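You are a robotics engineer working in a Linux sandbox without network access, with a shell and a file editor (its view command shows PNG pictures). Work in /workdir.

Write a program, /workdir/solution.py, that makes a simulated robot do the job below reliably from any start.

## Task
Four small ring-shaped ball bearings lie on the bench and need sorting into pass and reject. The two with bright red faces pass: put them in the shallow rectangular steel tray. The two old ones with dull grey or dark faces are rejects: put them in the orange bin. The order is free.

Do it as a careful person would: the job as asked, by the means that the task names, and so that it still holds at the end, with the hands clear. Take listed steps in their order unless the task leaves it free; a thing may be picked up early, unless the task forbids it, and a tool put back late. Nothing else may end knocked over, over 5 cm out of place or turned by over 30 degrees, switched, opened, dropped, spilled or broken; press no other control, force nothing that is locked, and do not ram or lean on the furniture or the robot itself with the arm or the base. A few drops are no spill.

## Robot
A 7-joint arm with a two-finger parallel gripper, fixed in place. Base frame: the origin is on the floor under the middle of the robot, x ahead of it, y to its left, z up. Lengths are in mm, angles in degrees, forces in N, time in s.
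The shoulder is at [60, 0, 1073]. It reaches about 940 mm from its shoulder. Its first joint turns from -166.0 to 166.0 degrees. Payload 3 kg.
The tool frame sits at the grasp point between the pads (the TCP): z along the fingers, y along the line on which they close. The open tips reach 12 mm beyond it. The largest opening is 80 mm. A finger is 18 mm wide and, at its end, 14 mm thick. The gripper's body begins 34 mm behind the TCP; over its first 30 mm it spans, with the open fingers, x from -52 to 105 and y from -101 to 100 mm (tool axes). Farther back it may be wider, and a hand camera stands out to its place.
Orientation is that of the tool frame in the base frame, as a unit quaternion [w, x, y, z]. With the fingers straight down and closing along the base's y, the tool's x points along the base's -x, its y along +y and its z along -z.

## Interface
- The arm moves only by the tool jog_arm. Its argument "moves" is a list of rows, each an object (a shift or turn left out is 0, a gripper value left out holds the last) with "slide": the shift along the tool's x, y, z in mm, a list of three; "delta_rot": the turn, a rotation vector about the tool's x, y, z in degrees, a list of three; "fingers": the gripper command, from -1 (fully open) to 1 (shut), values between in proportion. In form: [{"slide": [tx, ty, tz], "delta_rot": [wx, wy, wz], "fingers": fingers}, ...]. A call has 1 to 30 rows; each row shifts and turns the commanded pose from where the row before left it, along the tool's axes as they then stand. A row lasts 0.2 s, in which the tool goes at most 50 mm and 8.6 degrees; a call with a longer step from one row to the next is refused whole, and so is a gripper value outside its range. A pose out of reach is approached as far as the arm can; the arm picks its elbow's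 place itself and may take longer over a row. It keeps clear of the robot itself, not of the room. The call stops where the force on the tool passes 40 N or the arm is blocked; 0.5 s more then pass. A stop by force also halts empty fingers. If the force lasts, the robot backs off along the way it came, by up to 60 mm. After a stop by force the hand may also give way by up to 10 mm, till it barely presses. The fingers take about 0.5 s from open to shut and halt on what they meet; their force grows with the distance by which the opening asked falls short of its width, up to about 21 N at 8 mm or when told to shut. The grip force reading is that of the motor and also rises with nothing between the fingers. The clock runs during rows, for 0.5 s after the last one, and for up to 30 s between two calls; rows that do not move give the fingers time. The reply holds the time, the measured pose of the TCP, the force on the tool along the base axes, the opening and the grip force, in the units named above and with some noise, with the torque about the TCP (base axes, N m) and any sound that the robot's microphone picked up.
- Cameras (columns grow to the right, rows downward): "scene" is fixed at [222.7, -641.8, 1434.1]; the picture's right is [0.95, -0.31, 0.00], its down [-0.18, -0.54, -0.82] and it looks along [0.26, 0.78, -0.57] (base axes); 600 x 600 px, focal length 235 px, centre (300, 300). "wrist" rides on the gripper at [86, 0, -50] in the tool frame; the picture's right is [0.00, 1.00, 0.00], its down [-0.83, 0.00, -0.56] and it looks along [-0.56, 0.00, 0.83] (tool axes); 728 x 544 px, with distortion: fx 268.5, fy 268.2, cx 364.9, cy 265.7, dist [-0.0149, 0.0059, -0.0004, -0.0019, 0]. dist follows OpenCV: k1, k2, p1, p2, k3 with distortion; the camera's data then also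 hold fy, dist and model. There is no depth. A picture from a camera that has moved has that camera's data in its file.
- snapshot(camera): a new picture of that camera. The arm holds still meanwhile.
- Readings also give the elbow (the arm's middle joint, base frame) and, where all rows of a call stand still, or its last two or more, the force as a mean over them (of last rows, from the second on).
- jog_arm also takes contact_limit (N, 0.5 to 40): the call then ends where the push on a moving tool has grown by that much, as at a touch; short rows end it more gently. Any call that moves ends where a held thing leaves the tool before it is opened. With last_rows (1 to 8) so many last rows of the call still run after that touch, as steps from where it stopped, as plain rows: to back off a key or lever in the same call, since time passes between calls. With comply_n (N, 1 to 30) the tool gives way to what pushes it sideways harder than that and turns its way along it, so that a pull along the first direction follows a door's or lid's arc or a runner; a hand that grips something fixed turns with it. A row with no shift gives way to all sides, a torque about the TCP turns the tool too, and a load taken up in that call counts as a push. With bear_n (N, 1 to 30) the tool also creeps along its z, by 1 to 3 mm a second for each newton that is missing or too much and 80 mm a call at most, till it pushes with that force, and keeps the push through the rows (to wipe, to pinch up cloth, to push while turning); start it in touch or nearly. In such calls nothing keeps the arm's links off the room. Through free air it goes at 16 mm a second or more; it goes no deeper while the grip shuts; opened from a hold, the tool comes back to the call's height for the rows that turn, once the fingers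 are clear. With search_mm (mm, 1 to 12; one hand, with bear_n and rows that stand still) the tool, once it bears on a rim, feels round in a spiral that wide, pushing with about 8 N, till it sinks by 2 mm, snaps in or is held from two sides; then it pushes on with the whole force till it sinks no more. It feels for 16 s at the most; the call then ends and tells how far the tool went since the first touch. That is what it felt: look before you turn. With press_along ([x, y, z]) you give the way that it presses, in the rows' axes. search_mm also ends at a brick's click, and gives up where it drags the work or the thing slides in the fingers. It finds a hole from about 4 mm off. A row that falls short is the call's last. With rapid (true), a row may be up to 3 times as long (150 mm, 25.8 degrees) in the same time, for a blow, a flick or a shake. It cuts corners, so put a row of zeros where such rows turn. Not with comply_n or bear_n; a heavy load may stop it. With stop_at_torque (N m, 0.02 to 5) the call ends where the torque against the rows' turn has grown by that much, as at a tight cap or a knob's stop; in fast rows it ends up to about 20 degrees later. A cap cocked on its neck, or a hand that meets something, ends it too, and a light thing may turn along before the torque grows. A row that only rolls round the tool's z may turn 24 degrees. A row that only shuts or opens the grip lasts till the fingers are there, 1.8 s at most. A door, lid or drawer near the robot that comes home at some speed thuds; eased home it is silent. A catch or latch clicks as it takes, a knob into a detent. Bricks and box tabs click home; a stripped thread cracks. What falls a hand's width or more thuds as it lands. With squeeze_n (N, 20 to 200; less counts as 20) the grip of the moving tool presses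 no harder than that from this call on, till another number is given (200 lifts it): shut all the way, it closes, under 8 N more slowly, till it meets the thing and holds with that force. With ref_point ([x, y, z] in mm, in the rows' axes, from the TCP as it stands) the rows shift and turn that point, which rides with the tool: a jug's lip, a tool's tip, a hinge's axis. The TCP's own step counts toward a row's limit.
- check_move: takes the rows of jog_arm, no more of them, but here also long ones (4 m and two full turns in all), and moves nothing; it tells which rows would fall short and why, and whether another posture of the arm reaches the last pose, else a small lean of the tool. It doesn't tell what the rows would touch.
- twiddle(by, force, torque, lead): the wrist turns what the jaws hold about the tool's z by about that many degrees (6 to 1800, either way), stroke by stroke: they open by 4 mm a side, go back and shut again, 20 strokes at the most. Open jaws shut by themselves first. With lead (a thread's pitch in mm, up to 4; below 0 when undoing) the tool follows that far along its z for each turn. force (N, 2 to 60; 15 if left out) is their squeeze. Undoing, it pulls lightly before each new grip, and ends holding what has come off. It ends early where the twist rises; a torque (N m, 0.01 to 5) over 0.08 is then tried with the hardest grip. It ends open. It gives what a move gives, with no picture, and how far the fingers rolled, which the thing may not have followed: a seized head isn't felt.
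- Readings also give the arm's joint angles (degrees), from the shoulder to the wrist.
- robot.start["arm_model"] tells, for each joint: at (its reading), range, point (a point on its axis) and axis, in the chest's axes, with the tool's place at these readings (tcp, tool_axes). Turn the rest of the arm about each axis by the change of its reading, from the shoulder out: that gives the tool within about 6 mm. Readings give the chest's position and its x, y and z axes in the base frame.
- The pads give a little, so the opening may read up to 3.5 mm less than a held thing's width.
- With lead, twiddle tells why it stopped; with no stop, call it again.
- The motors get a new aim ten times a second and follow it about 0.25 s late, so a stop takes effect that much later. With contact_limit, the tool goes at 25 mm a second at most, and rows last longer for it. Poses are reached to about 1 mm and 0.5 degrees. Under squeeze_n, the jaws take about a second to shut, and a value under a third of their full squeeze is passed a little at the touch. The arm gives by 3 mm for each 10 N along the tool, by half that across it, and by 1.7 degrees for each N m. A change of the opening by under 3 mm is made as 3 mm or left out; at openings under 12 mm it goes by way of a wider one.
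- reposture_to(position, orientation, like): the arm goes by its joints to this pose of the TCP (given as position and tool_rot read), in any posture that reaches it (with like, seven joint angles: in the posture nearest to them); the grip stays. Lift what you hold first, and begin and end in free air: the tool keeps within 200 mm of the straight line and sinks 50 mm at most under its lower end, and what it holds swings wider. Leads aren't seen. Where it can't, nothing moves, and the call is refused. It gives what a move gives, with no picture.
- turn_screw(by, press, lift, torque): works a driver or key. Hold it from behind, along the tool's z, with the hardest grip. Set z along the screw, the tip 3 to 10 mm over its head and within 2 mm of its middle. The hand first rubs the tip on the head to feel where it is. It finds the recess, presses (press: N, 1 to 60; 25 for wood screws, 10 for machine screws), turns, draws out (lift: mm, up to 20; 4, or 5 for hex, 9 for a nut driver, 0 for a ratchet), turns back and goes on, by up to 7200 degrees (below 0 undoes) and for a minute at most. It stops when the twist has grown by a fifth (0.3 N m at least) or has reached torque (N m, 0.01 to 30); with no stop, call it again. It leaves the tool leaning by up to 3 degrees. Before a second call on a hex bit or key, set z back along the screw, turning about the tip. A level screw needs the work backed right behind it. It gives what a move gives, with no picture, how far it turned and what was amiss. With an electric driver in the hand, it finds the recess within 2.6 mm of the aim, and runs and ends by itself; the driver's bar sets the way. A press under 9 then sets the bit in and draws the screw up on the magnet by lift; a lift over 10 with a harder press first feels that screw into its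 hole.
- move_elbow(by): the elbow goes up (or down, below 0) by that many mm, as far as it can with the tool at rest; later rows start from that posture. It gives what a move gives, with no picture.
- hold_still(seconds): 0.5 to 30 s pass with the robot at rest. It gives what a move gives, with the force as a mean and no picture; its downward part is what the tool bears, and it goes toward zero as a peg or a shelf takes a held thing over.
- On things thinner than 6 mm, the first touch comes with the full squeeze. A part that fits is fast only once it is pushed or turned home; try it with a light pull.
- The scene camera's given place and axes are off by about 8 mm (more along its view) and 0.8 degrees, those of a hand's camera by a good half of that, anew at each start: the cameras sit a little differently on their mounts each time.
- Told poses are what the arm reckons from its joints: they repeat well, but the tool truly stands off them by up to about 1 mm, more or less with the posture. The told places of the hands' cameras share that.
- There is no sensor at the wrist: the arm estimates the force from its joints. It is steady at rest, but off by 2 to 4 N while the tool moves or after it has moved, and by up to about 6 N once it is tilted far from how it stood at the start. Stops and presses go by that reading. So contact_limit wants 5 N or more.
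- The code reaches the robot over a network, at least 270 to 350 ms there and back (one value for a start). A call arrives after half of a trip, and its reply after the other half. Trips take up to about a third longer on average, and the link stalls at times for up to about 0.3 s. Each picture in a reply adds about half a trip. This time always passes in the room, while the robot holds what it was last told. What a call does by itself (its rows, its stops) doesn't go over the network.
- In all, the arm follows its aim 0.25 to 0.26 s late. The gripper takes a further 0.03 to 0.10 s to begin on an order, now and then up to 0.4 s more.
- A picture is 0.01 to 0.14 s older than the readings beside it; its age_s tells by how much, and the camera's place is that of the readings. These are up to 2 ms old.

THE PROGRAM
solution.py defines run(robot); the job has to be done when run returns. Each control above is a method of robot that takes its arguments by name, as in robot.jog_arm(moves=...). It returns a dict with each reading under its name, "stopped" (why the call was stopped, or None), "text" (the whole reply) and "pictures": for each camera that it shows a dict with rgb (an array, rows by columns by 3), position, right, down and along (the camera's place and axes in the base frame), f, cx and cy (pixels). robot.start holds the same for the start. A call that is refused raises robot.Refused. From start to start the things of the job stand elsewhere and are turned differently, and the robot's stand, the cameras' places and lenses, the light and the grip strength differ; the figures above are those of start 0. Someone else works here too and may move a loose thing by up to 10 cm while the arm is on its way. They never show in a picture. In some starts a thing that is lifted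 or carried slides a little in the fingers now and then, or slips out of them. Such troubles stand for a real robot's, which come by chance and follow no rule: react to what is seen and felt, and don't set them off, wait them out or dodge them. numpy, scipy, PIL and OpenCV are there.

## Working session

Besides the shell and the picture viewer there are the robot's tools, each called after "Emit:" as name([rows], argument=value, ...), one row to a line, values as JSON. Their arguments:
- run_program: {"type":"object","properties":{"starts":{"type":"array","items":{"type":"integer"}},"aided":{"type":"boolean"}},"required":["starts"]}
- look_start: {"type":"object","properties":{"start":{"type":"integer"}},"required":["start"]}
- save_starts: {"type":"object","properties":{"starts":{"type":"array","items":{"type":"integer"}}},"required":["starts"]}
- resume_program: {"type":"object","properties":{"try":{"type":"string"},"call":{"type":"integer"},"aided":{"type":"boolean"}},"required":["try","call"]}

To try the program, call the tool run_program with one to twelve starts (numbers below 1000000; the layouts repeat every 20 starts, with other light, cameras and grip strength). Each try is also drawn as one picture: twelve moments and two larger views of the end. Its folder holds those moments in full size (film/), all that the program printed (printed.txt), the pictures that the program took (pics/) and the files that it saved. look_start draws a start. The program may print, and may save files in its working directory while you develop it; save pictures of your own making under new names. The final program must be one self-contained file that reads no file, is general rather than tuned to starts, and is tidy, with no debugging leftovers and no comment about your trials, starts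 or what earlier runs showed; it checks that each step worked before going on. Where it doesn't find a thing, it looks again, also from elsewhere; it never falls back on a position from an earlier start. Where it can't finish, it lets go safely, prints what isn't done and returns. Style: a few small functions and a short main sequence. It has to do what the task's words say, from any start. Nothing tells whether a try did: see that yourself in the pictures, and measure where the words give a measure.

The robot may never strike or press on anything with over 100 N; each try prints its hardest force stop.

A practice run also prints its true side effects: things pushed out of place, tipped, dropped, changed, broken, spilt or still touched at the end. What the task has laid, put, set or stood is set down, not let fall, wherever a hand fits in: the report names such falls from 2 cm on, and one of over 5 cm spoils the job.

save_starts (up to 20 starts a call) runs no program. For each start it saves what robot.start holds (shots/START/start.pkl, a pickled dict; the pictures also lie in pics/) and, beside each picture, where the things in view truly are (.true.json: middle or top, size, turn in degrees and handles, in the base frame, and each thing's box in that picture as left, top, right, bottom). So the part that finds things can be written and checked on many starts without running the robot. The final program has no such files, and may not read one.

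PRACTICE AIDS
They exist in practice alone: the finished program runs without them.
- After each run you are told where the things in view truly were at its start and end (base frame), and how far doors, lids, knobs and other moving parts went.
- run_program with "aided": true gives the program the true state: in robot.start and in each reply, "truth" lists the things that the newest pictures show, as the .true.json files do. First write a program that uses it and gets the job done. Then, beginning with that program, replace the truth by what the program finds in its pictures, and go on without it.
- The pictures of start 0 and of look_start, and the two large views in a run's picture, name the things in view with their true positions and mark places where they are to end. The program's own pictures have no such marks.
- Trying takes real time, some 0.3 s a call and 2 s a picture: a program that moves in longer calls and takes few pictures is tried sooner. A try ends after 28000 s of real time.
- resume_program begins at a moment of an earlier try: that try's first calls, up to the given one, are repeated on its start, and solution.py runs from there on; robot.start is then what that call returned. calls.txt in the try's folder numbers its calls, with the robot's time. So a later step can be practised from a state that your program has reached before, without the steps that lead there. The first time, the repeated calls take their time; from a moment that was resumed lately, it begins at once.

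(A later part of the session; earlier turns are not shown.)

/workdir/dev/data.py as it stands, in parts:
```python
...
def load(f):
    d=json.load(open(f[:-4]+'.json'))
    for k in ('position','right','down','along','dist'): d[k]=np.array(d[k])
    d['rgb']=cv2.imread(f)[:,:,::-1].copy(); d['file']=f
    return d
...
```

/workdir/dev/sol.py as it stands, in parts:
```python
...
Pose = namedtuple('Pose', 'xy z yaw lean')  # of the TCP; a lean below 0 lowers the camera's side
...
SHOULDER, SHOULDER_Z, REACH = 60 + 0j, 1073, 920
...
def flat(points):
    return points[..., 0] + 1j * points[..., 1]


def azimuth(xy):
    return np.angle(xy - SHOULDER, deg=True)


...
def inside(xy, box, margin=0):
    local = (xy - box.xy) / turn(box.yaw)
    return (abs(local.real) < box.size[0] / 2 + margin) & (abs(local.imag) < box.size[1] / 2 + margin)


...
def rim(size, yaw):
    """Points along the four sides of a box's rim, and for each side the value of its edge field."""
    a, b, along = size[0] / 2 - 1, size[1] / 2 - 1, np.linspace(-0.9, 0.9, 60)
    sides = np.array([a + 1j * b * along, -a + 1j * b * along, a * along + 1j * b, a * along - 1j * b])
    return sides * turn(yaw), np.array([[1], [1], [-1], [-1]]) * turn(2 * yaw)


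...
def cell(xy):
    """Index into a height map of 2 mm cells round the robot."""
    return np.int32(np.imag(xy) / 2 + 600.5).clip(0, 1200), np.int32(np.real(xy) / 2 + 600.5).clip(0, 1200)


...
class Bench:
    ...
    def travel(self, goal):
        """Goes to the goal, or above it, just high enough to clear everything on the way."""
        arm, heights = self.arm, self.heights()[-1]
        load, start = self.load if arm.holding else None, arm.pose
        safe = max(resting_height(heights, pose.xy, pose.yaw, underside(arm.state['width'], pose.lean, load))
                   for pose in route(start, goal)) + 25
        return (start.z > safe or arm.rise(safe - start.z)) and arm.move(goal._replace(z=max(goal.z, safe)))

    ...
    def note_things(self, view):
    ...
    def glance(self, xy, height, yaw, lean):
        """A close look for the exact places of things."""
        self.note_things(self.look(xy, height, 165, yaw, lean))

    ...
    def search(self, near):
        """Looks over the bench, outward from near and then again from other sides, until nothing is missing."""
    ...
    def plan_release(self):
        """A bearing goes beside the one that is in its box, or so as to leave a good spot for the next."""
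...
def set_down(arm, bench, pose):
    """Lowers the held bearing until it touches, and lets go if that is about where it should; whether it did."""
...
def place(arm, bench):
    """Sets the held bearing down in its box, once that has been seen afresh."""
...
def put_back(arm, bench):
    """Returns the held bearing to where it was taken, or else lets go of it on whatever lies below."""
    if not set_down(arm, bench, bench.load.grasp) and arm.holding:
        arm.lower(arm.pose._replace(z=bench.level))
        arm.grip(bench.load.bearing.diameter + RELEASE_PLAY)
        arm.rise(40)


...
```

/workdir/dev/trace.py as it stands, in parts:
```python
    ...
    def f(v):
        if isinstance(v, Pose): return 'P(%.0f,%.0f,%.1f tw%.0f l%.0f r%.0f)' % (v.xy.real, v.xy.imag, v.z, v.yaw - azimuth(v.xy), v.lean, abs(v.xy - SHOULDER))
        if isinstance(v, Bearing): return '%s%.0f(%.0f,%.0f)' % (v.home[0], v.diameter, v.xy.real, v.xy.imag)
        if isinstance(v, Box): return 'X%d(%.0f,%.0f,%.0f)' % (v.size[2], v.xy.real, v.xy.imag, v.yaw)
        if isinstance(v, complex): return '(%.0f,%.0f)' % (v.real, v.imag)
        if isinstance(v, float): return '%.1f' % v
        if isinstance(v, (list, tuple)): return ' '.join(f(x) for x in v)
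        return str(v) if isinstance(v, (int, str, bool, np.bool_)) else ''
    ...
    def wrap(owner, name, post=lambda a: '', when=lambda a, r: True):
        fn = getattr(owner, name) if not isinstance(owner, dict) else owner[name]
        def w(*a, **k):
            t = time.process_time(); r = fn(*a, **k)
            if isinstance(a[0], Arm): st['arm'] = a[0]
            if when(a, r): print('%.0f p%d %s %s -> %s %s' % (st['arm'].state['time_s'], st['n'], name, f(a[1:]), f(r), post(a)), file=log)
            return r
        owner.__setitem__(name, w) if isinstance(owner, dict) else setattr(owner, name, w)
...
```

```bash
cd /workdir; cat -n dev/sol.py | sed -n 360,720p; cat dev/trace.py
```

```text
   360	    """The lowest points of the hand and its load at yaw 0: places and heights from the TCP."""
   361	    fingers = [grid((-9, 9), (opening / 2, opening / 2 + thickness), z, step=4) for thickness, z in FINGER]
   362	    parts = [grid(*block, step=5) for block in HAND] + fingers + [finger * [1, -1, 1] for finger in fingers]
   363	    if load:
   364	        face = xyz(disc(load.bearing.diameter / 2), -BEARING_HEIGHT / 2)
   365	        parts.append(load.centre + face @ axes(0, load.grasp.lean))
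   366	    points = np.vstack(parts) @ axes(0, lean).T
   367	    points = points[points[:, 2].argsort()]
   368	    _, lowest = np.unique(np.round(flat(points) / 3), return_index=True)
   369	    return flat(points[lowest]), points[lowest, 2]
   370	
   371	
   372	def resting_height(heights, xy, yaw, shape):
   373	    """The TCP's height at which a hand of this shape, lowered at xy, would meet the height map."""
   374	    rows, columns = cell(np.asarray(xy)[..., None] + shape[0] * turn(yaw))
   375	    return (heights[..., rows, columns] - shape[1]).max(-1)
   376	
   377	
   378	def crowding(offset, diameter, with_fingers=False):
   379	    """The cost of setting a bearing down at this offset (fingers along y) from another."""
   380	    gap = abs(offset) - diameter
   381	    if with_fingers:
   382	        from_fingers = np.hypot((abs(offset.imag) - diameter / 2 - 22).clip(0), (abs(offset.real) - 10).clip(0))
   383	        gap = np.minimum(gap, from_fingers - diameter / 2)
   384	    return np.interp(gap, [-20, 0, 4, 10], [25, 10, 3, 0]) * (1 + 1.5 * with_fingers)
   385	
   386	
   387	def cheapest(options, spot_cost=0):
   388	    poses, cost = min(options, key=lambda option: (option[1] + spot_cost).min())
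   389	    best = (cost + spot_cost).argmin()
   390	    return poses._replace(xy=poses.xy[best], z=poses.z[best])
   391	
   392	
   393	class Bench:
   394	    """What is known about the bench and the things on it, and the ways of finding out."""
   395	
   396	    def __init__(self, arm):
   397	        self.arm, self.mount, self.level, self.middle = arm, np.zeros(6), None, None
   398	        self.boxes, self.bearings, self.load, self.blocked = {}, [], None, []
   399	        self.clutter, self.scans, self.surface = np.empty((0, 3)), [], set()
   400	
   401	    def floor(self, xy):
   402	        return self.level + BOX_FLOOR * any(inside(xy, box) for box in self.boxes.values())
   403	
   404	    def heights(self, without=None):
   405	        """Height maps of everything known, one for each margin."""
   406	        points = [self.clutter]
   407	        for box in self.boxes.values():
   408	            area = flat(grid((-100, 100), (-60, 60), step=1)) * turn(box.yaw) + box.xy
   409	            area = area[inside(area, box)]
   410	            points.append(xyz(area, self.level + np.where(inside(area, box, -2.5), BOX_FLOOR, box.size[2])))
   411	        for bearing in set(self.bearings) - {without}:
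   412	            points.append(xyz(bearing.xy + disc(bearing.diameter / 2), self.floor(bearing.xy) + BEARING_HEIGHT))
   413	        points, top = np.vstack(points), np.full((1201, 1201), self.level, np.float32)
   414	        np.maximum.at(top, cell(flat(points)), points[:, 2])
   415	        return np.array([cv2.dilate(top, cv2.getStructuringElement(cv2.MORPH_ELLIPSE, (margin + 1, margin + 1)))
   416	                         for margin in MARGINS])
   417	
   418	    def travel(self, goal):
   419	        """Goes to the goal, or above it, just high enough to clear everything on the way."""
   420	        arm, heights = self.arm, self.heights()[-1]
   421	        load, start = self.load if arm.holding else None, arm.pose
   422	        safe = max(resting_height(heights, pose.xy, pose.yaw, underside(arm.state['width'], pose.lean, load))
   423	                   for pose in route(start, goal)) + 25
   424	        return (start.z > safe or arm.rise(safe - start.z)) and arm.move(goal._replace(z=max(goal.z, safe)))
   425	
   426	    def look(self, xy, height, distance, yaw, lean):
   427	        """A view of a place from this distance, leaning further outward if the reach asks for it."""
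   428	        for lean in np.arange(lean, min(lean, -30) - 1, -3):
   429	            camera = axes(yaw, lean) @ CAMERA + distance * axes(yaw, lean - GAZE)[:, 2]
   430	            pose = Pose(xy - flat(camera), self.level + height - camera[2], yaw, lean)
   431	            if in_reach(pose):
   432	                break
   433	        self.travel(pose)
   434	        return View(self.arm.picture(), self.mount)
   435	
   436	    def scan(self, view):
   437	        """Points in space from the view just taken and a second one beside it."""
   438	        pose = self.arm.pose
   439	        if not self.arm.move(pose._replace(xy=pose.xy + 35j * turn(pose.yaw))):
   440	            return np.empty((0, 3))
   441	        return stereo(view, View(self.arm.picture(), self.mount))
   442	
   443	    def find_top(self, view):
   444	        """Notes the height and the middle of the bench's top; False if too little of it is in view."""
   445	        points = self.scan(view)
   446	        points = points[abs(abs(flat(points) - SHOULDER) - 550) < 200]
   447	        self.level = commonest(points[:, 2], 500, SHOULDER_Z)
   448	        top = points[abs(points[:, 2] - self.level) < 10]
   449	        self.middle = flat(np.median(top, 0)) if len(top) > 2000 else None
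   450	        return self.middle is not None
   451	
   452	    def survey(self):
   453	        """Finds the bench, then calibrates the camera on it from four sides; False if there is no bench."""
   454	        for heading in (min(azimuth(self.arm.pose.xy), 75), 35, -15, -65):
   455	            self.arm.face(heading)
   456	            if (self.find_top(View(self.arm.picture(), self.mount))
   457	                    and self.find_top(self.look(self.middle, 0, 360, azimuth(self.middle), GAZE - 6))):
   458	                break
   459	        else:
   460	            return False
   461	        heading = azimuth(self.middle)
   462	        views = [self.look(self.middle + 1j * aside * turn(heading), 0, distance, heading + twist, lean)
   463	                 for aside, distance, twist, lean in
   464	                 ((-90, 380, -70, 20), (-60, 370, -20, -25), (60, 320, 20, 10), (90, 380, 80, 20))]
   465	        self.mount, self.level = calibrate(views, self.middle, self.level)
   466	        for view in views:
   467	            self.note_things(view)
   468	        self.inspect(self.middle)
   469	        return True
   470	
   471	    def would_show(self, view, xy, heights):
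   472	        """Whether a bearing at xy would be whole in the view, not hidden and not lost in glare."""
   473	        z = self.level + BEARING_HEIGHT
   474	        edge = xyz(xy + 26 * turn(np.arange(0, 360, 60)), z)
   475	        sight = edge + np.linspace(0.08, 0.8, 90)[:, None, None] * (view.place - edge)
   476	        return (view.covers(flat(edge), z).all() and (heights[cell(flat(sight))] < sight[..., 2]).all()
   477	                and np.median(view.from_above(xy, z, 18)[0][..., 1]) < GLARE - 20)
   478	
   479	    def note_things(self, view):
   480	        centre = view.on_plane(364 + 170j, self.level)
   481	        for name in BOX_SIZES:
   482	            box = find_box(view, centre, self.level, name)
   483	            if box and abs(box.xy - self.boxes.get(name, box).xy) < 130:
   484	                self.boxes[name] = box
   485	        found, heights = find_bearings(view, centre, self.level), self.heights()[0]
   486	        self.bearings = found + [old for old in self.bearings if not self.would_show(view, old.xy, heights)
   487	                                 and all(abs(old.xy - new.xy) > 30 for new in found)]
   488	
   489	    def note_shapes(self, view, points):
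   490	        """Adds a scan to what is known of the bench's extent and of the clutter on it."""
   491	        drop, rays = self.level - view.place[2], points - view.place
   492	        points = view.place + rays * drop / commonest(rays[:, 2], drop - 30, drop + 30)
   493	        top = flat(points[abs(points[:, 2] - self.level) < 8])
   494	        squares, counts = np.unique(50 * np.round(top / 50), return_counts=True)
   495	        self.surface.update(squares[(counts > 40) & (abs(squares - SHOULDER) < REACH)])
   496	        depth, (index, distance) = np.full((166, 245), np.inf), view.sight(points)
   497	        np.minimum.at(depth, index, distance)
   498	        depth[-1] = depth[:, -1] = np.inf
   499	        self.scans.append((view, depth))
   500	        points = points[(distance < 450) & (points[:, 2] > self.level + 16)]
   501	        _, cube, counts = np.unique(np.round(points / 6), axis=0, return_inverse=True, return_counts=True)
   502	        self.clutter = self.true_clutter(np.vstack([self.clutter, points[counts[cube] > 4][::3]]))
   503	
   504	    def true_clutter(self, points):
   505	        """Those points that belong to no bearing or box, and that most scans agree on."""
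   506	        for box in self.boxes.values():
   507	            points = points[~inside(flat(points), box, 14) | (points[:, 2] > self.level + box.size[2] + 25)]
   508	        for bearing in self.bearings:
   509	            apart = abs(flat(points) - bearing.xy) > bearing.diameter / 2 + 14
   510	            points = points[apart | (points[:, 2] > self.level + 35)]
   511	        votes = np.zeros(len(points))
   512	        for view, depth in self.scans:
   513	            index, distance = view.sight(points)
   514	            beyond = depth[index] - distance
   515	            trust = np.isfinite(beyond) * np.where(index[0] < 110, 1, 0.5)  # less beside the fingers
   516	            votes += trust * np.select([beyond > 12, beyond > -12], [-1, 1])
   517	        return points[votes >= 1]
   518	
   519	    def glance(self, xy, height, yaw, lean):
   520	        """A close look for the exact places of things."""
   521	        self.note_things(self.look(xy, height, 165, yaw, lean))
   522	
   523	    def inspect(self, xy, twist=0):
   524	        """A look from high above for things and for the shapes round them."""
   525	        view = self.look(xy, 0, 320, azimuth(xy) + twist, GAZE - 6)
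   526	        self.note_things(view)
   527	        self.note_shapes(view, self.scan(view))
   528	        return view
   529	
   530	    def missing(self):
   531	        homes = [bearing.home for bearing in self.bearings + ([self.load.bearing] if self.arm.holding else [])]
   532	        return [name for name in BOX_SIZES if name not in self.boxes or homes.count(name) < 2]
   533	
   534	    def search(self, near):
   535	        """Looks over the bench, outward from near and then again from other sides, until nothing is missing."""
   536	        for twist in (0, -70, 70):
   537	            done = set()
   538	            while self.missing() and self.surface - done:
   539	                unseen = np.array(list(self.surface - done))
   540	                target = unseen[((abs(unseen - unseen[:, None]) < 150).sum(1) - abs(unseen - near) / 15).argmax()]
   541	                view, squares = self.inspect(target, twist), np.array(list(self.surface))
   542	                seen = view.covers(squares[:, None] + 70 * turn([0, 90, 180, 270]), self.level).all(1)
   543	                done.update(squares[seen | (abs(squares - target) < 80)])
   544	
   545	    def review(self):
   546	        """Makes sure that everything is found, and looks into both boxes."""
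   547	        self.search(self.middle)
   548	        for box in list(self.boxes.values()):
   549	            self.inspect(box.xy)
   550	        self.search(self.middle)
   551	
   552	    def unsorted(self):
   553	        return [b for b in self.bearings if b.home in self.boxes and not inside(b.xy, self.boxes[b.home], -10)]
   554	
   555	    def still_there(self, bearing):
   556	        """The bearing as last seen, or None if it is no longer at its place."""
   557	        return next((b for b in self.unsorted() if b.home == bearing.home and abs(b.xy - bearing.xy) < 15), None)
   558	
   559	    def options(self, bearing, spots, play, centre, leans, lean_wish):
   560	        """For each turn of the tool, the poses that bring its point centre down on the spots, and their costs."""
   561	        heights, floor = self.heights(without=bearing), self.floor(spots.mean())
   562	        for lean in leans:
   563	            shape = underside(bearing.diameter + play, lean, self.load if self.arm.holding else None)
   564	            for twist in range(-100, 191, 10):
   565	                yaw = azimuth(spots.mean()) + twist
   566	                offset = axes(yaw, lean) @ centre
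   567	                xy = spots - flat(offset)
   568	                rest = resting_height(heights, xy, yaw, shape)
   569	                fall = rest[0] + offset[2] - floor - BEARING_HEIGHT / 2
   570	                tightness = [6, 3, 2, 1] @ (rest[1:] - rest[0]).clip(0, 6) / 6
   571	                cost = 1.5 * fall + tightness + 0.3 * abs(lean - lean_wish) + 0.02 * abs(twist)
   572	                cost += 1000 * ~in_reach(Pose(xy, rest[0] + [[0], [40]], yaw, lean)).all(0)
   573	                for pose in self.blocked:
   574	                    cost += 30 * (abs(xy - pose.xy) < 12) * (abs(yaw - pose.yaw) + 2 * abs(lean - pose.lean) < 35)
   575	                yield Pose(xy, rest[0], yaw, lean), cost
   576	
   577	    def plan_grasp(self, bearing):
   578	        """A bearing is best taken at the lean that the reach asks for at its box, so that it lands flat."""
   579	        heading = azimuth(self.boxes[bearing.home].xy)
   580	        far_spot = Pose(self.boxes[bearing.home].xy + 15 * turn(heading), self.level + 60, heading, 0)
   581	        wish = max([-30] + [lean for lean in range(-25, 1, 5) if in_reach(far_spot._replace(lean=lean))])
   582	        pose = cheapest(self.options(bearing, np.array([bearing.xy]), GRASP_PLAY, [0, 0, 5], range(-30, 46, 5), wish))
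   583	        tips = np.abs(axes(0, pose.lean)[2]) @ [9, 0, 12]
   584	        return pose._replace(z=self.floor(bearing.xy) + tips + TIP_GAP[bearing.home])
   585	
   586	    def plan_release(self):
   587	        """A bearing goes beside the one that is in its box, or so as to leave a good spot for the next."""
   588	        bearing, grasp, centre = self.load
   589	        box, shallow = self.boxes[bearing.home], bearing.home == 'tray'
   590	        a, b = (np.array(box.size[:2]) - bearing.diameter) / 2 - 5
   591	        spots = box.xy + flat(grid((-a, a), (-b, b), step=4)) * turn(box.yaw)
   592	        leans = {grasp.lean, 0, -10, -20, -30} if shallow else {0}
   593	        options = list(self.options(bearing, spots, RELEASE_PLAY, centre, leans, grasp.lean))
   594	        if others := [other for other in self.bearings if inside(other.xy, box)]:
   595	            return cheapest(options, sum(crowding(spots - other.xy, (bearing.diameter + other.diameter) / 2)
   596	                                         for other in others))
   597	        next_costs = [(cost + crowding((spots - spots[:, None]) / turn(poses.yaw), bearing.diameter, shallow)).min(1)
   598	                      for poses, cost in options]
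   599	        return cheapest(options, np.min(next_costs, 0))
   600	
   601	
   602	# ---------------------------------------------------------------- the job
   603	
   604	def take(arm, bench, bearing, pose):
   605	    """Goes down round a bearing and shuts the fingers; whether they hold it."""
   606	    arm.grip(bearing.diameter + GRASP_PLAY)
   607	    if not (in_reach(pose) and bench.travel(pose) and arm.lower(pose) < 3):
   608	        bench.blocked.append(pose)
   609	        return False
   610	    arm.grip(0)
   611	    bench.bearings.remove(bearing)
   612	    if abs(arm.state['width'] - bearing.diameter) > 6:
   613	        arm.grip(bearing.diameter + GRASP_PLAY)
   614	        return False
   615	    position, R = arm.frame
   616	    centre = (xyz(bearing.xy, bench.floor(bearing.xy) + BEARING_HEIGHT / 2) - position) @ R * [1, 0, 1]
   617	    bench.load = Load(bearing._replace(diameter=arm.state['width'] + 1), pose, centre)
   618	    return True
   619	
   620	
   621	def pick(arm, bench, bearing):
   622	    """Looks at a bearing from above and from close by, then takes it; whether it is in the hand."""
   623	    bench.inspect(bearing.xy)
   624	    if bearing := bench.still_there(bearing):
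   625	        pose = bench.plan_grasp(bearing)
   626	        bench.glance(bearing.xy, BEARING_HEIGHT, pose.yaw, pose.lean)
   627	        if bearing := bench.still_there(bearing):
   628	            return take(arm, bench, bearing, bench.plan_grasp(bearing))
   629	        bench.blocked.append(pose)
   630	    return False
   631	
   632	
   633	def set_down(arm, bench, pose):
   634	    """Lowers the held bearing until it touches, and lets go if that is about where it should; whether it did."""
   635	    if not (in_reach(pose) and bench.travel(pose) and arm.lower(pose, 8) < 11 and arm.holding):
   636	        bench.blocked.append(pose)
   637	        return False
   638	    position, R = arm.frame
   639	    bench.bearings.append(bench.load.bearing._replace(xy=flat(position + R @ bench.load.centre)))
   640	    arm.grip(bench.load.bearing.diameter + RELEASE_PLAY)
   641	    arm.rise(40)
   642	    return True
   643	
   644	
   645	def place(arm, bench):
   646	    """Sets the held bearing down in its box, once that has been seen afresh."""
   647	    home = bench.load.bearing.home
   648	    box = bench.boxes[home]
   649	    bench.glance(box.xy, box.size[2], azimuth(box.xy), -20)
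   650	    if arm.holding and bench.boxes[home] is box:
   651	        del bench.boxes[home]
   652	        bench.search(box.xy)
   653	    if arm.holding and home in bench.boxes:
   654	        set_down(arm, bench, bench.plan_release())
   655	
   656	
   657	def put_back(arm, bench):
   658	    """Returns the held bearing to where it was taken, or else lets go of it on whatever lies below."""
   659	    if not set_down(arm, bench, bench.load.grasp) and arm.holding:
   660	        arm.lower(arm.pose._replace(z=bench.level))
   661	        arm.grip(bench.load.bearing.diameter + RELEASE_PLAY)
   662	        arm.rise(40)
   663	
   664	
   665	def sort_one(arm, bench):
   666	    """Tries to bring one more bearing to its box, then looks what came of it."""
   667	    def failures(bearing):
   668	        return sum(abs(bearing.xy - pose.xy) < 15 for pose in bench.blocked)
   669	
   670	    bearing = min(bench.unsorted(), key=lambda bearing: (failures(bearing), -bearing.diameter))
   671	    if pick(arm, bench, bearing):
   672	        for _ in range(4):
   673	            if arm.holding and bearing.home in bench.boxes:
   674	                place(arm, bench)
   675	        if arm.holding:
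   676	            put_back(arm, bench)
   677	    here = arm.pose.xy
   678	    bench.inspect(next((box.xy for box in bench.boxes.values() if inside(here, box)), here))
   679	    bench.search(here)
   680	
   681	
   682	def report(bench):
   683	    for name in BOX_SIZES:
   684	        box = bench.boxes.get(name)
   685	        count = sum(bearing.home == name and inside(bearing.xy, box) for bearing in bench.bearings) if box else 0
   686	        print(f'{name}: both bearings are in it' if count >= 2 else f'NOT DONE: {count} of 2 bearings in the {name}')
   687	
   688	
   689	def run(robot):
   690	    arm = Arm(robot)
   691	    bench = Bench(arm)
   692	    if bench.survey():
   693	        bench.review()
   694	    for _ in range(24):
   695	        if not bench.unsorted():
   696	            break
   697	        sort_one(arm, bench)
   698	        if not bench.unsorted():
   699	            bench.review()
   700	    report(bench)


def _trace():
    import functools, time
    log = open('log.txt', 'w', buffering=1)
    def f(v):
        if isinstance(v, Pose): return 'P(%.0f,%.0f,%.1f tw%.0f l%.0f r%.0f)' % (v.xy.real, v.xy.imag, v.z, v.yaw - azimuth(v.xy), v.lean, abs(v.xy - SHOULDER))
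        if isinstance(v, Bearing): return '%s%.0f(%.0f,%.0f)' % (v.home[0], v.diameter, v.xy.real, v.xy.imag)
        if isinstance(v, Box): return 'X%d(%.0f,%.0f,%.0f)' % (v.size[2], v.xy.real, v.xy.imag, v.yaw)
        if isinstance(v, complex): return '(%.0f,%.0f)' % (v.real, v.imag)
        if isinstance(v, float): return '%.1f' % v
        if isinstance(v, (list, tuple)): return ' '.join(f(x) for x in v)
        return str(v) if isinstance(v, (int, str, bool, np.bool_)) else ''
    st = {'n': 0}
    def wrap(owner, name, post=lambda a: '', when=lambda a, r: True):
        fn = getattr(owner, name) if not isinstance(owner, dict) else owner[name]
        def w(*a, **k):
            t = time.process_time(); r = fn(*a, **k)
            if isinstance(a[0], Arm): st['arm'] = a[0]
            if when(a, r): print('%.0f p%d %s %s -> %s %s' % (st['arm'].state['time_s'], st['n'], name, f(a[1:]), f(r), post(a)), file=log)
            return r
        owner.__setitem__(name, w) if isinstance(owner, dict) else setattr(owner, name, w)
    def count(a, r):
        st['n'] += 1
    wrap(Arm, 'picture', when=count)
    wrap(Arm, 'move', lambda a: f(a[0].pose) + ' ' + str(a[0].state['stopped'])[:70] + str(a[0].state['force']),
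         lambda a, r: (not r and str(a[0].state['stopped']).find('changed by') < 0) or (r and (abs(a[0].pose.xy - a[1].xy) > 12 or abs(a[0].pose.z - a[1].z) > 4)))
    wrap(Arm, 'lower', lambda a: f(a[0].pose) + str(a[0].state['force']) + ' q' + str(np.int32(a[0].state['joint angles'])))
    wrap(Arm, 'face', lambda a: f(a[0].pose) + ' q' + str(np.int32(a[0].state['joint angles'])))
    wrap(Bench, 'find_top', lambda a: f(float(a[0].level)) + f(a[0].middle))
    wrap(Arm, 'grip', lambda a: str(a[0].state['width']), lambda a, r: a[1] == 0)
    things = lambda a: f(a[0].bearings) + ' ' + f(list(a[0].boxes.values()))
    wrap(Bench, 'survey', lambda a: '%.1f %s ' % (a[0].level, np.round(a[0].mount, 1)) + things(a))
    wrap(Bench, 'inspect', things); wrap(Bench, 'glance', things)
    for name in ('pick', 'put_back'): wrap(globals(), name)
_trace()
```

```bash
cd /workdir; cp dev/sol.py dev/sol_v2.py; python - <<'EOF'
s = open('dev/sol.py').read()

s = s.replace('''    def look(self, xy, height, distance, yaw, lean):
''', '''    def way_to(self, box):
        """A point to pass and a spot beside the box, on a short way that keeps a load over bare bench."""
        start, squares = self.arm.pose.xy, np.array(list(self.surface))
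        vias, spots = np.meshgrid(np.r_[start, squares], rim(np.add(box.size, 80), box.yaw)[0][:, 2::8])
        way = np.vstack([np.geomspace(a - SHOULDER, b - SHOULDER, 20) for a, b in ((start, vias), (vias, spots))])
        way, top = way + SHOULDER, np.zeros((1201, 1201))
        top[cell(squares)] = 0.25
        risk = 1 - cv2.boxFilter(top, -1, (50, 50), normalize=False)[cell(way)]
        risk += sum(inside(way, other, 30) for other in self.boxes.values())
        cost = (abs(np.diff(way, axis=0)) * (1 + 5 * risk[1:])).sum(0) + 300 * risk[-1]
        best = (cost + 60 * (vias != start) + 3 * (abs(spots - SHOULDER) - 720).clip(0)).argmin()
        return vias.flat[best], spots.flat[best]

    def look(self, xy, height, distance, yaw, lean):
''')

old = s[s.index('def place(arm, bench):'):s.index('def put_back(')]
new = '''def place(arm, bench):
    """Carries the held bearing to beside its box, looks at the box afresh, then goes in low and sets it down."""
    home = bench.load.bearing.home
    box = bench.boxes[home]
    via, spot = bench.way_to(box)
    if not bench.travel(arm.pose._replace(xy=via)):
        return
    twist = np.angle((spot - box.xy) / (spot - SHOULDER), deg=True) % 180 - 90
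    bench.glance(spot, box.size[2], azimuth(spot) + twist, -10)
    if arm.holding and bench.boxes[home] is box:
        del bench.boxes[home]
        bench.search(box.xy)
    if arm.holding and home in bench.boxes:
        pose = bench.plan_release()
        if bench.travel(pose._replace(xy=arm.pose.xy, z=bench.level + box.size[2] + 40)):
            set_down(arm, bench, pose)


'''
s = s.replace(old, new)
s = s.replace("self.note_things(self.look(xy, height, 165, yaw, lean))", "self.note_things(self.look(xy, height, 175, yaw, lean))")
open('dev/sol.py', 'w').write(s)
t = open('dev/trace.py').read()
t = t.replace("    for name in ('pick', 'put_back')", "    wrap(Bench, 'way_to', lambda a: 'from ' + f(a[0].arm.pose))\n    for name in ('pick', 'put_back')")
open('dev/trace.py', 'w').write(t)
EOF
cat dev/data.py; ls shots/0 shots/0/pics; python - <<'EOF'
import json,glob
print(open(glob.glob('/workdir/shots/0/pics/*scene*.true.json')[0]).read()[:1500])
EOF
grep -h "face" runs/028_*/log.txt
```

```text
import glob,json,cv2,numpy as np
def load(f):
    d=json.load(open(f[:-4]+'.json'))
    for k in ('position','right','down','along','dist'): d[k]=np.array(d[k])
    d['rgb']=cv2.imread(f)[:,:,::-1].copy(); d['file']=f
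    return d
def pics(run): return [load(f) for f in sorted(glob.glob(run+'/pics/*_wrist.png'))]
shots/0:
pics
start.pkl

shots/0/pics:
000_scene.json
000_scene.png
000_scene.true.json
000_wrist.json
000_wrist.png
000_wrist.true.json
{"time_s": 0.0, "things": [{"name": "red-sealed bearing", "centre": [503.0, 340.0, 886.0], "size": [40.0, 40.0, 13.0], "yaw": 45.0, "tilt": 0, "foot_top_z": [880.0, 893.0], "box": [289, 274, 297, 280]}, {"name": "steel parts tray", "centre": [528.0, 643.0, 891.0], "size": [150.0, 100.0, 22.0], "yaw": 93.0, "tilt": 0, "foot_top_z": [880.0, 902.0], "box": [272, 246, 295, 260]}, {"name": "red-sealed bearing", "centre": [523.0, 259.0, 886.0], "size": [46.0, 46.0, 13.0], "yaw": 88.0, "tilt": 0, "foot_top_z": [880.0, 893.0], "box": [297, 281, 307, 288]}, {"name": "old bearing", "centre": [630.0, 320.0, 887.0], "size": [47.0, 47.0, 14.0], "yaw": -90.0, "tilt": 0, "foot_top_z": [880.0, 894.0], "box": [314, 272, 324, 278]}, {"name": "orange parts bin", "centre": [577.0, 26.0, 915.0], "size": [170.0, 100.0, 70.0], "yaw": -99.0, "tilt": 0, "foot_top_z": [880.0, 950.0], "box": [317, 285, 355, 327]}, {"name": "old bearing", "centre": [532.0, 422.0, 887.0], "size": [51.0, 51.0, 14.0], "yaw": -51.0, "tilt": 0, "foot_top_z": [880.0, 894.0], "box": [289, 266, 299, 273]}, {"name": "shaft nut", "centre": [815.0, 280.0, 1026.0], "size": [17.0, 17.0, 9.0], "yaw": -70.0, "tilt": 0, "foot_top_z": [1021.0, 1030.0]}, {"name": "ribbed pulley", "centre": [815.0, 280.0, 1017.0], "size": [60.0, 60.0, 24.0], "yaw": -70.0, "tilt": 0, "foot_top_z": [1005.0, 1029.0], "box": [353, 243, 366, 253]}]}
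6 p0 face 75 ->  P(177,434,1249.5 tw0 l-0 r449) q[ 75 -19   0 113   0  85   0]
20 p0 face 75 ->  P(177,434,1250.8 tw0 l-0 r450) q[ 74 -19   0 112   0  86   0]
4 p0 face 75 ->  P(178,435,1250.0 tw0 l0 r450) q[ 74 -19   0 112   0  86   0]
20 p0 face 75 ->  P(175,435,1249.7 tw-0 l0 r450) q[ 74 -19   0 112   0  86   0]
```

```bash
cd /workdir; python - <<'EOF'
s = open('dev/sol.py').read()
old = s[s.index("    if not bench.travel(arm.pose._replace(xy=via)):"):s.index("    if arm.holding and bench.boxes[home] is box:")]
new = '''    twist = np.angle((spot - box.xy) / (spot - SHOULDER), deg=True) % 180 - 90  # puts the box to the camera's side
    if via != arm.pose.xy and not bench.travel(Pose(via, arm.pose.z, azimuth(via) + twist, -10)):
        return
    bench.glance(spot, box.size[2], azimuth(spot) + twist, -10)
'''
s = s.replace(old, new)
open('dev/sol.py', 'w').write(s)
t = open('dev/trace.py').read()
t = t.replace("    wrap(Bench, 'way_to', lambda a: 'from ' + f(a[0].arm.pose))\n", """    def keep(a):
        import pickle
        st['w'] = st.get('w', 0) + 1
        pickle.dump((a[0].surface, [tuple(b) for b in a[0].boxes.values()], [tuple(b) for b in a[0].bearings], a[0].arm.pose.xy, tuple(a[1])), open('way%d.pkl' % st['w'], 'wb'))
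        return 'from ' + f(a[0].arm.pose)
    wrap(Bench, 'way_to', keep)
""")
open('dev/trace.py', 'w').write(t)
EOF
cat dev/sol.py dev/trace.py > solution.py; python -c "import ast;ast.parse(open('/workdir/solution.py').read())"
```

```text
(no output)
```

Emit:
run_program(starts=[34,15,51,48])

```text
start 34: the program ran to its end; ended at 420 s after 213 calls; force stops 0; side effects: none; picture: runs/029_start34/film.png
truly, at the start (base frame, mm): red-sealed bearing middle [145.0, 605.0, 886.0], turned 73.0 degrees; steel parts tray middle [77.0, 762.0, 891.0], turned -21.0 degrees; red-sealed bearing middle [322.0, 458.0, 886.0], turned -110.0 degrees; old bearing middle [332.0, 588.0, 887.0], turned -81.0 degrees; orange parts bin middle [461.0, 473.0, 915.0], turned -56.0 degrees; old bearing middle [206.0, 570.0, 887.0], turned 129.0 degrees
truly, at the end (base frame, mm): red-sealed bearing middle [53.0, 773.0, 890.0], turned 104.0 degrees; steel parts tray middle [77.0, 762.0, 891.0], turned -21.0 degrees; red-sealed bearing middle [104.0, 752.0, 890.0], turned -43.0 degrees; old bearing middle [448.0, 497.0, 890.0], turned -101.0 degrees; orange parts bin middle [461.0, 473.0, 915.0], turned -56.0 degrees; old bearing middle [477.0, 451.0, 890.0], turned 93.0 degrees; fitted regulator middle [276.0, 913.0, 1022.0], turned -45.0 degrees; regulator screw middle [267.0, 937.0, 1009.0], turned -45.0 degrees; regulator screw middle [300.0, 903.0, 1009.0], turned -45.0 degrees; clean alternator middle [297.0, 933.0, 956.0], turned -45.0 degrees; upper middle drawer middle [80.0, 826.0, 736.0], slid to 0.0 (shut 0.0, open 320.0); shaft nut middle [449.0, 774.0, 1026.0], turned -25.0 degrees; ribbed pulley middle [449.0, 774.0, 1017.0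], turned -25.0 degrees; pulley-up alternator middle [449.0, 774.0, 956.0], turned -25.0 degrees
truly, parts that move: vice jaw slides from 0 (shut) to 90 (open) mm: 30 at the start, 30 to 30 on the way, 30 at the end; upper right drawer slides from 0 (shut) to 320 (open) mm: 0 at the start, 0 to 0 on the way, 0 at the end; lamp switch turns from -12 (shut) to 12 (open) degrees: 12 at the start, 12 to 12 on the way, 12 at the end; upper middle drawer slides from 0 (shut) to 320 (open) mm: 0 at the start, 0 to 0 on the way, 0 at the end; lower right drawer slides from 0 (shut) to 320 (open) mm: 0 at the start, 0 to 0 on the way, 0 at the end; lower middle drawer slides from 0 (shut) to 320 (open) mm: 0 at the start, 0 to 0 on the way, 0 at the end; vice handle turns from 0 (shut) to 6480 (open) degrees: 2160 at the start, 2160 to 2160 on the way, 2160 at the end
tray: both bearings are in it
bin: both bearings are in it

start 15: the program did not end by itself; ended at 15804 s after 2235 calls; force stops 0; side effects: red-sealed bearing was let fall 3 cm into its place; picture: runs/029_start15/film.png
truly, at the start (base frame, mm): red-sealed bearing middle [114.0, 655.0, 886.0], turned -63.0 degrees; steel parts tray middle [164.0, 783.0, 891.0], turned 91.0 degrees; red-sealed bearing middle [384.0, 593.0, 886.0], turned 144.0 degrees; old bearing middle [443.0, 494.0, 887.0], turned -113.0 degrees; orange parts bin middle [499.0, 338.0, 915.0], turned 81.0 degrees; old bearing middle [320.0, 472.0, 887.0], turned 4.0 degrees; shaft nut middle [484.0, 739.0, 1026.0], turned -25.0 degrees; ribbed pulley middle [484.0, 739.0, 1017.0], turned -25.0 degrees
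truly, at the end (base frame, mm): red-sealed bearing middle [94.0, 750.0, 900.0], turned -87.0 degrees; steel parts tray middle [164.0, 783.0, 891.0], turned 91.0 degrees; red-sealed bearing middle [163.0, 761.0, 890.0], turned 117.0 degrees; old bearing middle [503.0, 369.0, 890.0], turned -158.0 degrees; orange parts bin middle [499.0, 338.0, 915.0], turned 80.0 degrees; old bearing middle [496.0, 311.0, 890.0], turned -30.0 degrees; vice jaw middle [911.0, 376.0, 958.0], slid to 30.0 (shut 0.0, open 90.0); vice handle middle [973.0, 314.0, 942.0], turned to 2160.0 degrees (shut 0.0, open 6480.0)
truly, parts that move: upper right drawer slides from 0 (shut) to 320 (open) mm: 0 at the start, 0 to 0 on the way, 0 at the end; upper middle drawer slides from 0 (shut) to 320 (open) mm: 0 at the start, 0 to 0 on the way, 0 at the end; vice jaw slides from 0 (shut) to 90 (open) mm: 30 at the start, 30 to 30 on the way, 30 at the end; lower right drawer slides from 0 (shut) to 320 (open) mm: 0 at the start, 0 to 0 on the way, 0 at the end; vice handle turns from 0 (shut) to 6480 (open) degrees: 2160 at the start, 2160 to 2160 on the way, 2160 at the end; lower middle drawer slides from 0 (shut) to 320 (open) mm: 0 at the start, 0 to 0 on the way, 0 at the end; lamp switch turns from -12 (shut) to 12 (open) degrees: 12 at the start, 12 to 12 on the way, 12 at the end; charger switch turns from -12 (shut) to 12 (open) degrees: -12 at the start, -12 to -12 on the way, -12 at the end

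start 51: the program ran to its end; ended at 1322 s after 583 calls; force stops 0; side effects: old bearing is still touched; old bearing was dropped, not set down; old bearing was let fall 28 cm into its place; picture: runs/029_start51/film.png
truly, at the start (base frame, mm): red-sealed bearing middle [291.0, 435.0, 886.0], turned 51.0 degrees; steel parts tray middle [-23.0, 880.0, 891.0], turned 160.0 degrees; red-sealed bearing middle [210.0, 721.0, 886.0], turned 174.0 degrees; old bearing middle [185.0, 870.0, 887.0], turned -146.0 degrees; orange parts bin middle [427.0, 431.0, 915.0], turned 50.0 degrees; old bearing middle [292.0, 559.0, 887.0], turned 177.0 degrees
truly, at the end (base frame, mm): red-sealed bearing middle [8.0, 871.0, 890.0], turned 141.0 degrees; steel parts tray middle [-23.0, 880.0, 891.0], turned 160.0 degrees; red-sealed bearing middle [-46.0, 884.0, 890.0], turned -159.0 degrees; orange parts bin middle [427.0, 431.0, 915.0], turned 50.0 degrees; old bearing middle [412.0, 412.0, 890.0], turned 105.0 degrees; shaft nut middle [449.0, 774.0, 1026.0], turned -25.0 degrees; ribbed pulley middle [449.0, 774.0, 1017.0], turned -25.0 degrees; regulator screw middle [300.0, 903.0, 1009.0], turned -45.0 degrees; fitted regulator middle [277.0, 913.0, 1022.0], turned -45.0 degrees; pulley-up alternator middle [449.0, 774.0, 956.0], turned -25.0 degrees; clean alternator middle [297.0, 933.0, 956.0], turned -45.0 degrees; bright rotor middle [547.0, 674.0, 929.0], turned -45.0 degrees; wire brush middle [432.0, 985.0, 903.0], turned -43.0 degrees; rusty rotor middle [631.0, 589.0, 929.0], turned -45.0 degrees
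truly, parts that move: upper right drawer slides from 0 (shut) to 320 (open) mm: 0 at the start, 0 to 0 on the way, 0 at the end; vice jaw slides from 0 (shut) to 90 (open) mm: 30 at the start, 30 to 30 on the way, 30 at the end; vice handle turns from 0 (shut) to 6480 (open) degrees: 2160 at the start, 2160 to 2160 on the way, 2160 at the end; upper middle drawer slides from 0 (shut) to 320 (open) mm: 0 at the start, 0 to 0 on the way, 0 at the end; lower middle drawer slides from 0 (shut) to 320 (open) mm: 0 at the start, 0 to 0 on the way, 0 at the end; red case latch turns from 0 (shut) to 80 (open) degrees: 0 at the start, 0 to 0 on the way, 0 at the end; charger switch turns from -12 (shut) to 12 (open) degrees: -12 at the start, -12 to -12 on the way, -12 at the end; lamp switch turns from -12 (shut) to 12 (open) degrees: 12 at the start, 12 to 12 on the way, 12 at the end
tray: both bearings are in it
NOT DONE: 1 of 2 bearings in the bin

start 48: the program ran to its end; ended at 1221 s after 578 calls; force stops 0; side effects: old bearing was dropped, not set down; old bearing was let fall 8 cm into its place; picture: runs/029_start48/film.png
truly, at the start (base frame, mm): red-sealed bearing middle [111.0, 643.0, 886.0], turned 122.0 degrees; steel parts tray middle [0.0, 788.0, 891.0], turned -33.0 degrees; red-sealed bearing middle [292.0, 622.0, 886.0], turned 111.0 degrees; old bearing middle [194.0, 871.0, 887.0], turned 50.0 degrees; orange parts bin middle [503.0, 398.0, 915.0], turned 78.0 degrees; old bearing middle [339.0, 445.0, 887.0], turned -39.0 degrees
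truly, at the end (base frame, mm): red-sealed bearing middle [-25.0, 807.0, 890.0], turned 150.0 degrees; steel parts tray middle [0.0, 788.0, 891.0], turned -33.0 degrees; red-sealed bearing middle [21.0, 775.0, 890.0], turned 150.0 degrees; old bearing middle [505.0, 461.0, 906.0], turned 30.0 degrees; orange parts bin middle [498.0, 402.0, 915.0], turned 80.0 degrees; old bearing middle [522.0, 418.0, 890.0], turned -126.0 degrees; shaft nut middle [413.0, 810.0, 1026.0], turned -25.0 degrees; ribbed pulley middle [413.0, 810.0, 1017.0], turned -25.0 degrees; regulator screw middle [264.0, 939.0, 1009.0], turned -45.0 degrees; fitted regulator middle [241.0, 948.0, 1022.0], turned -45.0 degrees; pulley-up alternator middle [414.0, 810.0, 956.0], turned -25.0 degrees; regulator screw middle [231.0, 972.0, 1009.0], turned -45.0 degrees; clean alternator middle [261.0, 969.0, 956.0], turned -45.0 degrees; bright rotor middle [511.0, 709.0, 929.0], turned -45.0 degrees; wire brush middle [396.0, 1020.0, 903.0], turned -43.0 degrees; rusty rotor middle [596.0, 625.0, 929.0], turned -45.0 degrees
truly, parts that move: upper right drawer slides from 0 (shut) to 320 (open) mm: 0 at the start, 0 to 0 on the way, 0 at the end; vice jaw slides from 0 (shut) to 90 (open) mm: 30 at the start, 30 to 30 on the way, 30 at the end; vice handle turns from 0 (shut) to 6480 (open) degrees: 2160 at the start, 2160 to 2160 on the way, 2160 at the end; upper middle drawer slides from 0 (shut) to 320 (open) mm: 0 at the start, 0 to 0 on the way, 0 at the end; lower right drawer slides from 0 (shut) to 320 (open) mm: 0 at the start, 0 to 0 on the way, 0 at the end; charger switch turns from -12 (shut) to 12 (open) degrees: -12 at the start, -12 to -12 on the way, -12 at the end; lamp switch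 turns from -12 (shut) to 12 (open) degrees: 12 at the start, 12 to 12 on the way, 12 at the end; lower middle drawer slides from 0 (shut) to 320 (open) mm: 0 at the start, 0 to 0 on the way, 0 at the end
tray: both bearings are in it
NOT DONE: 1 of 2 bearings in the bin
```

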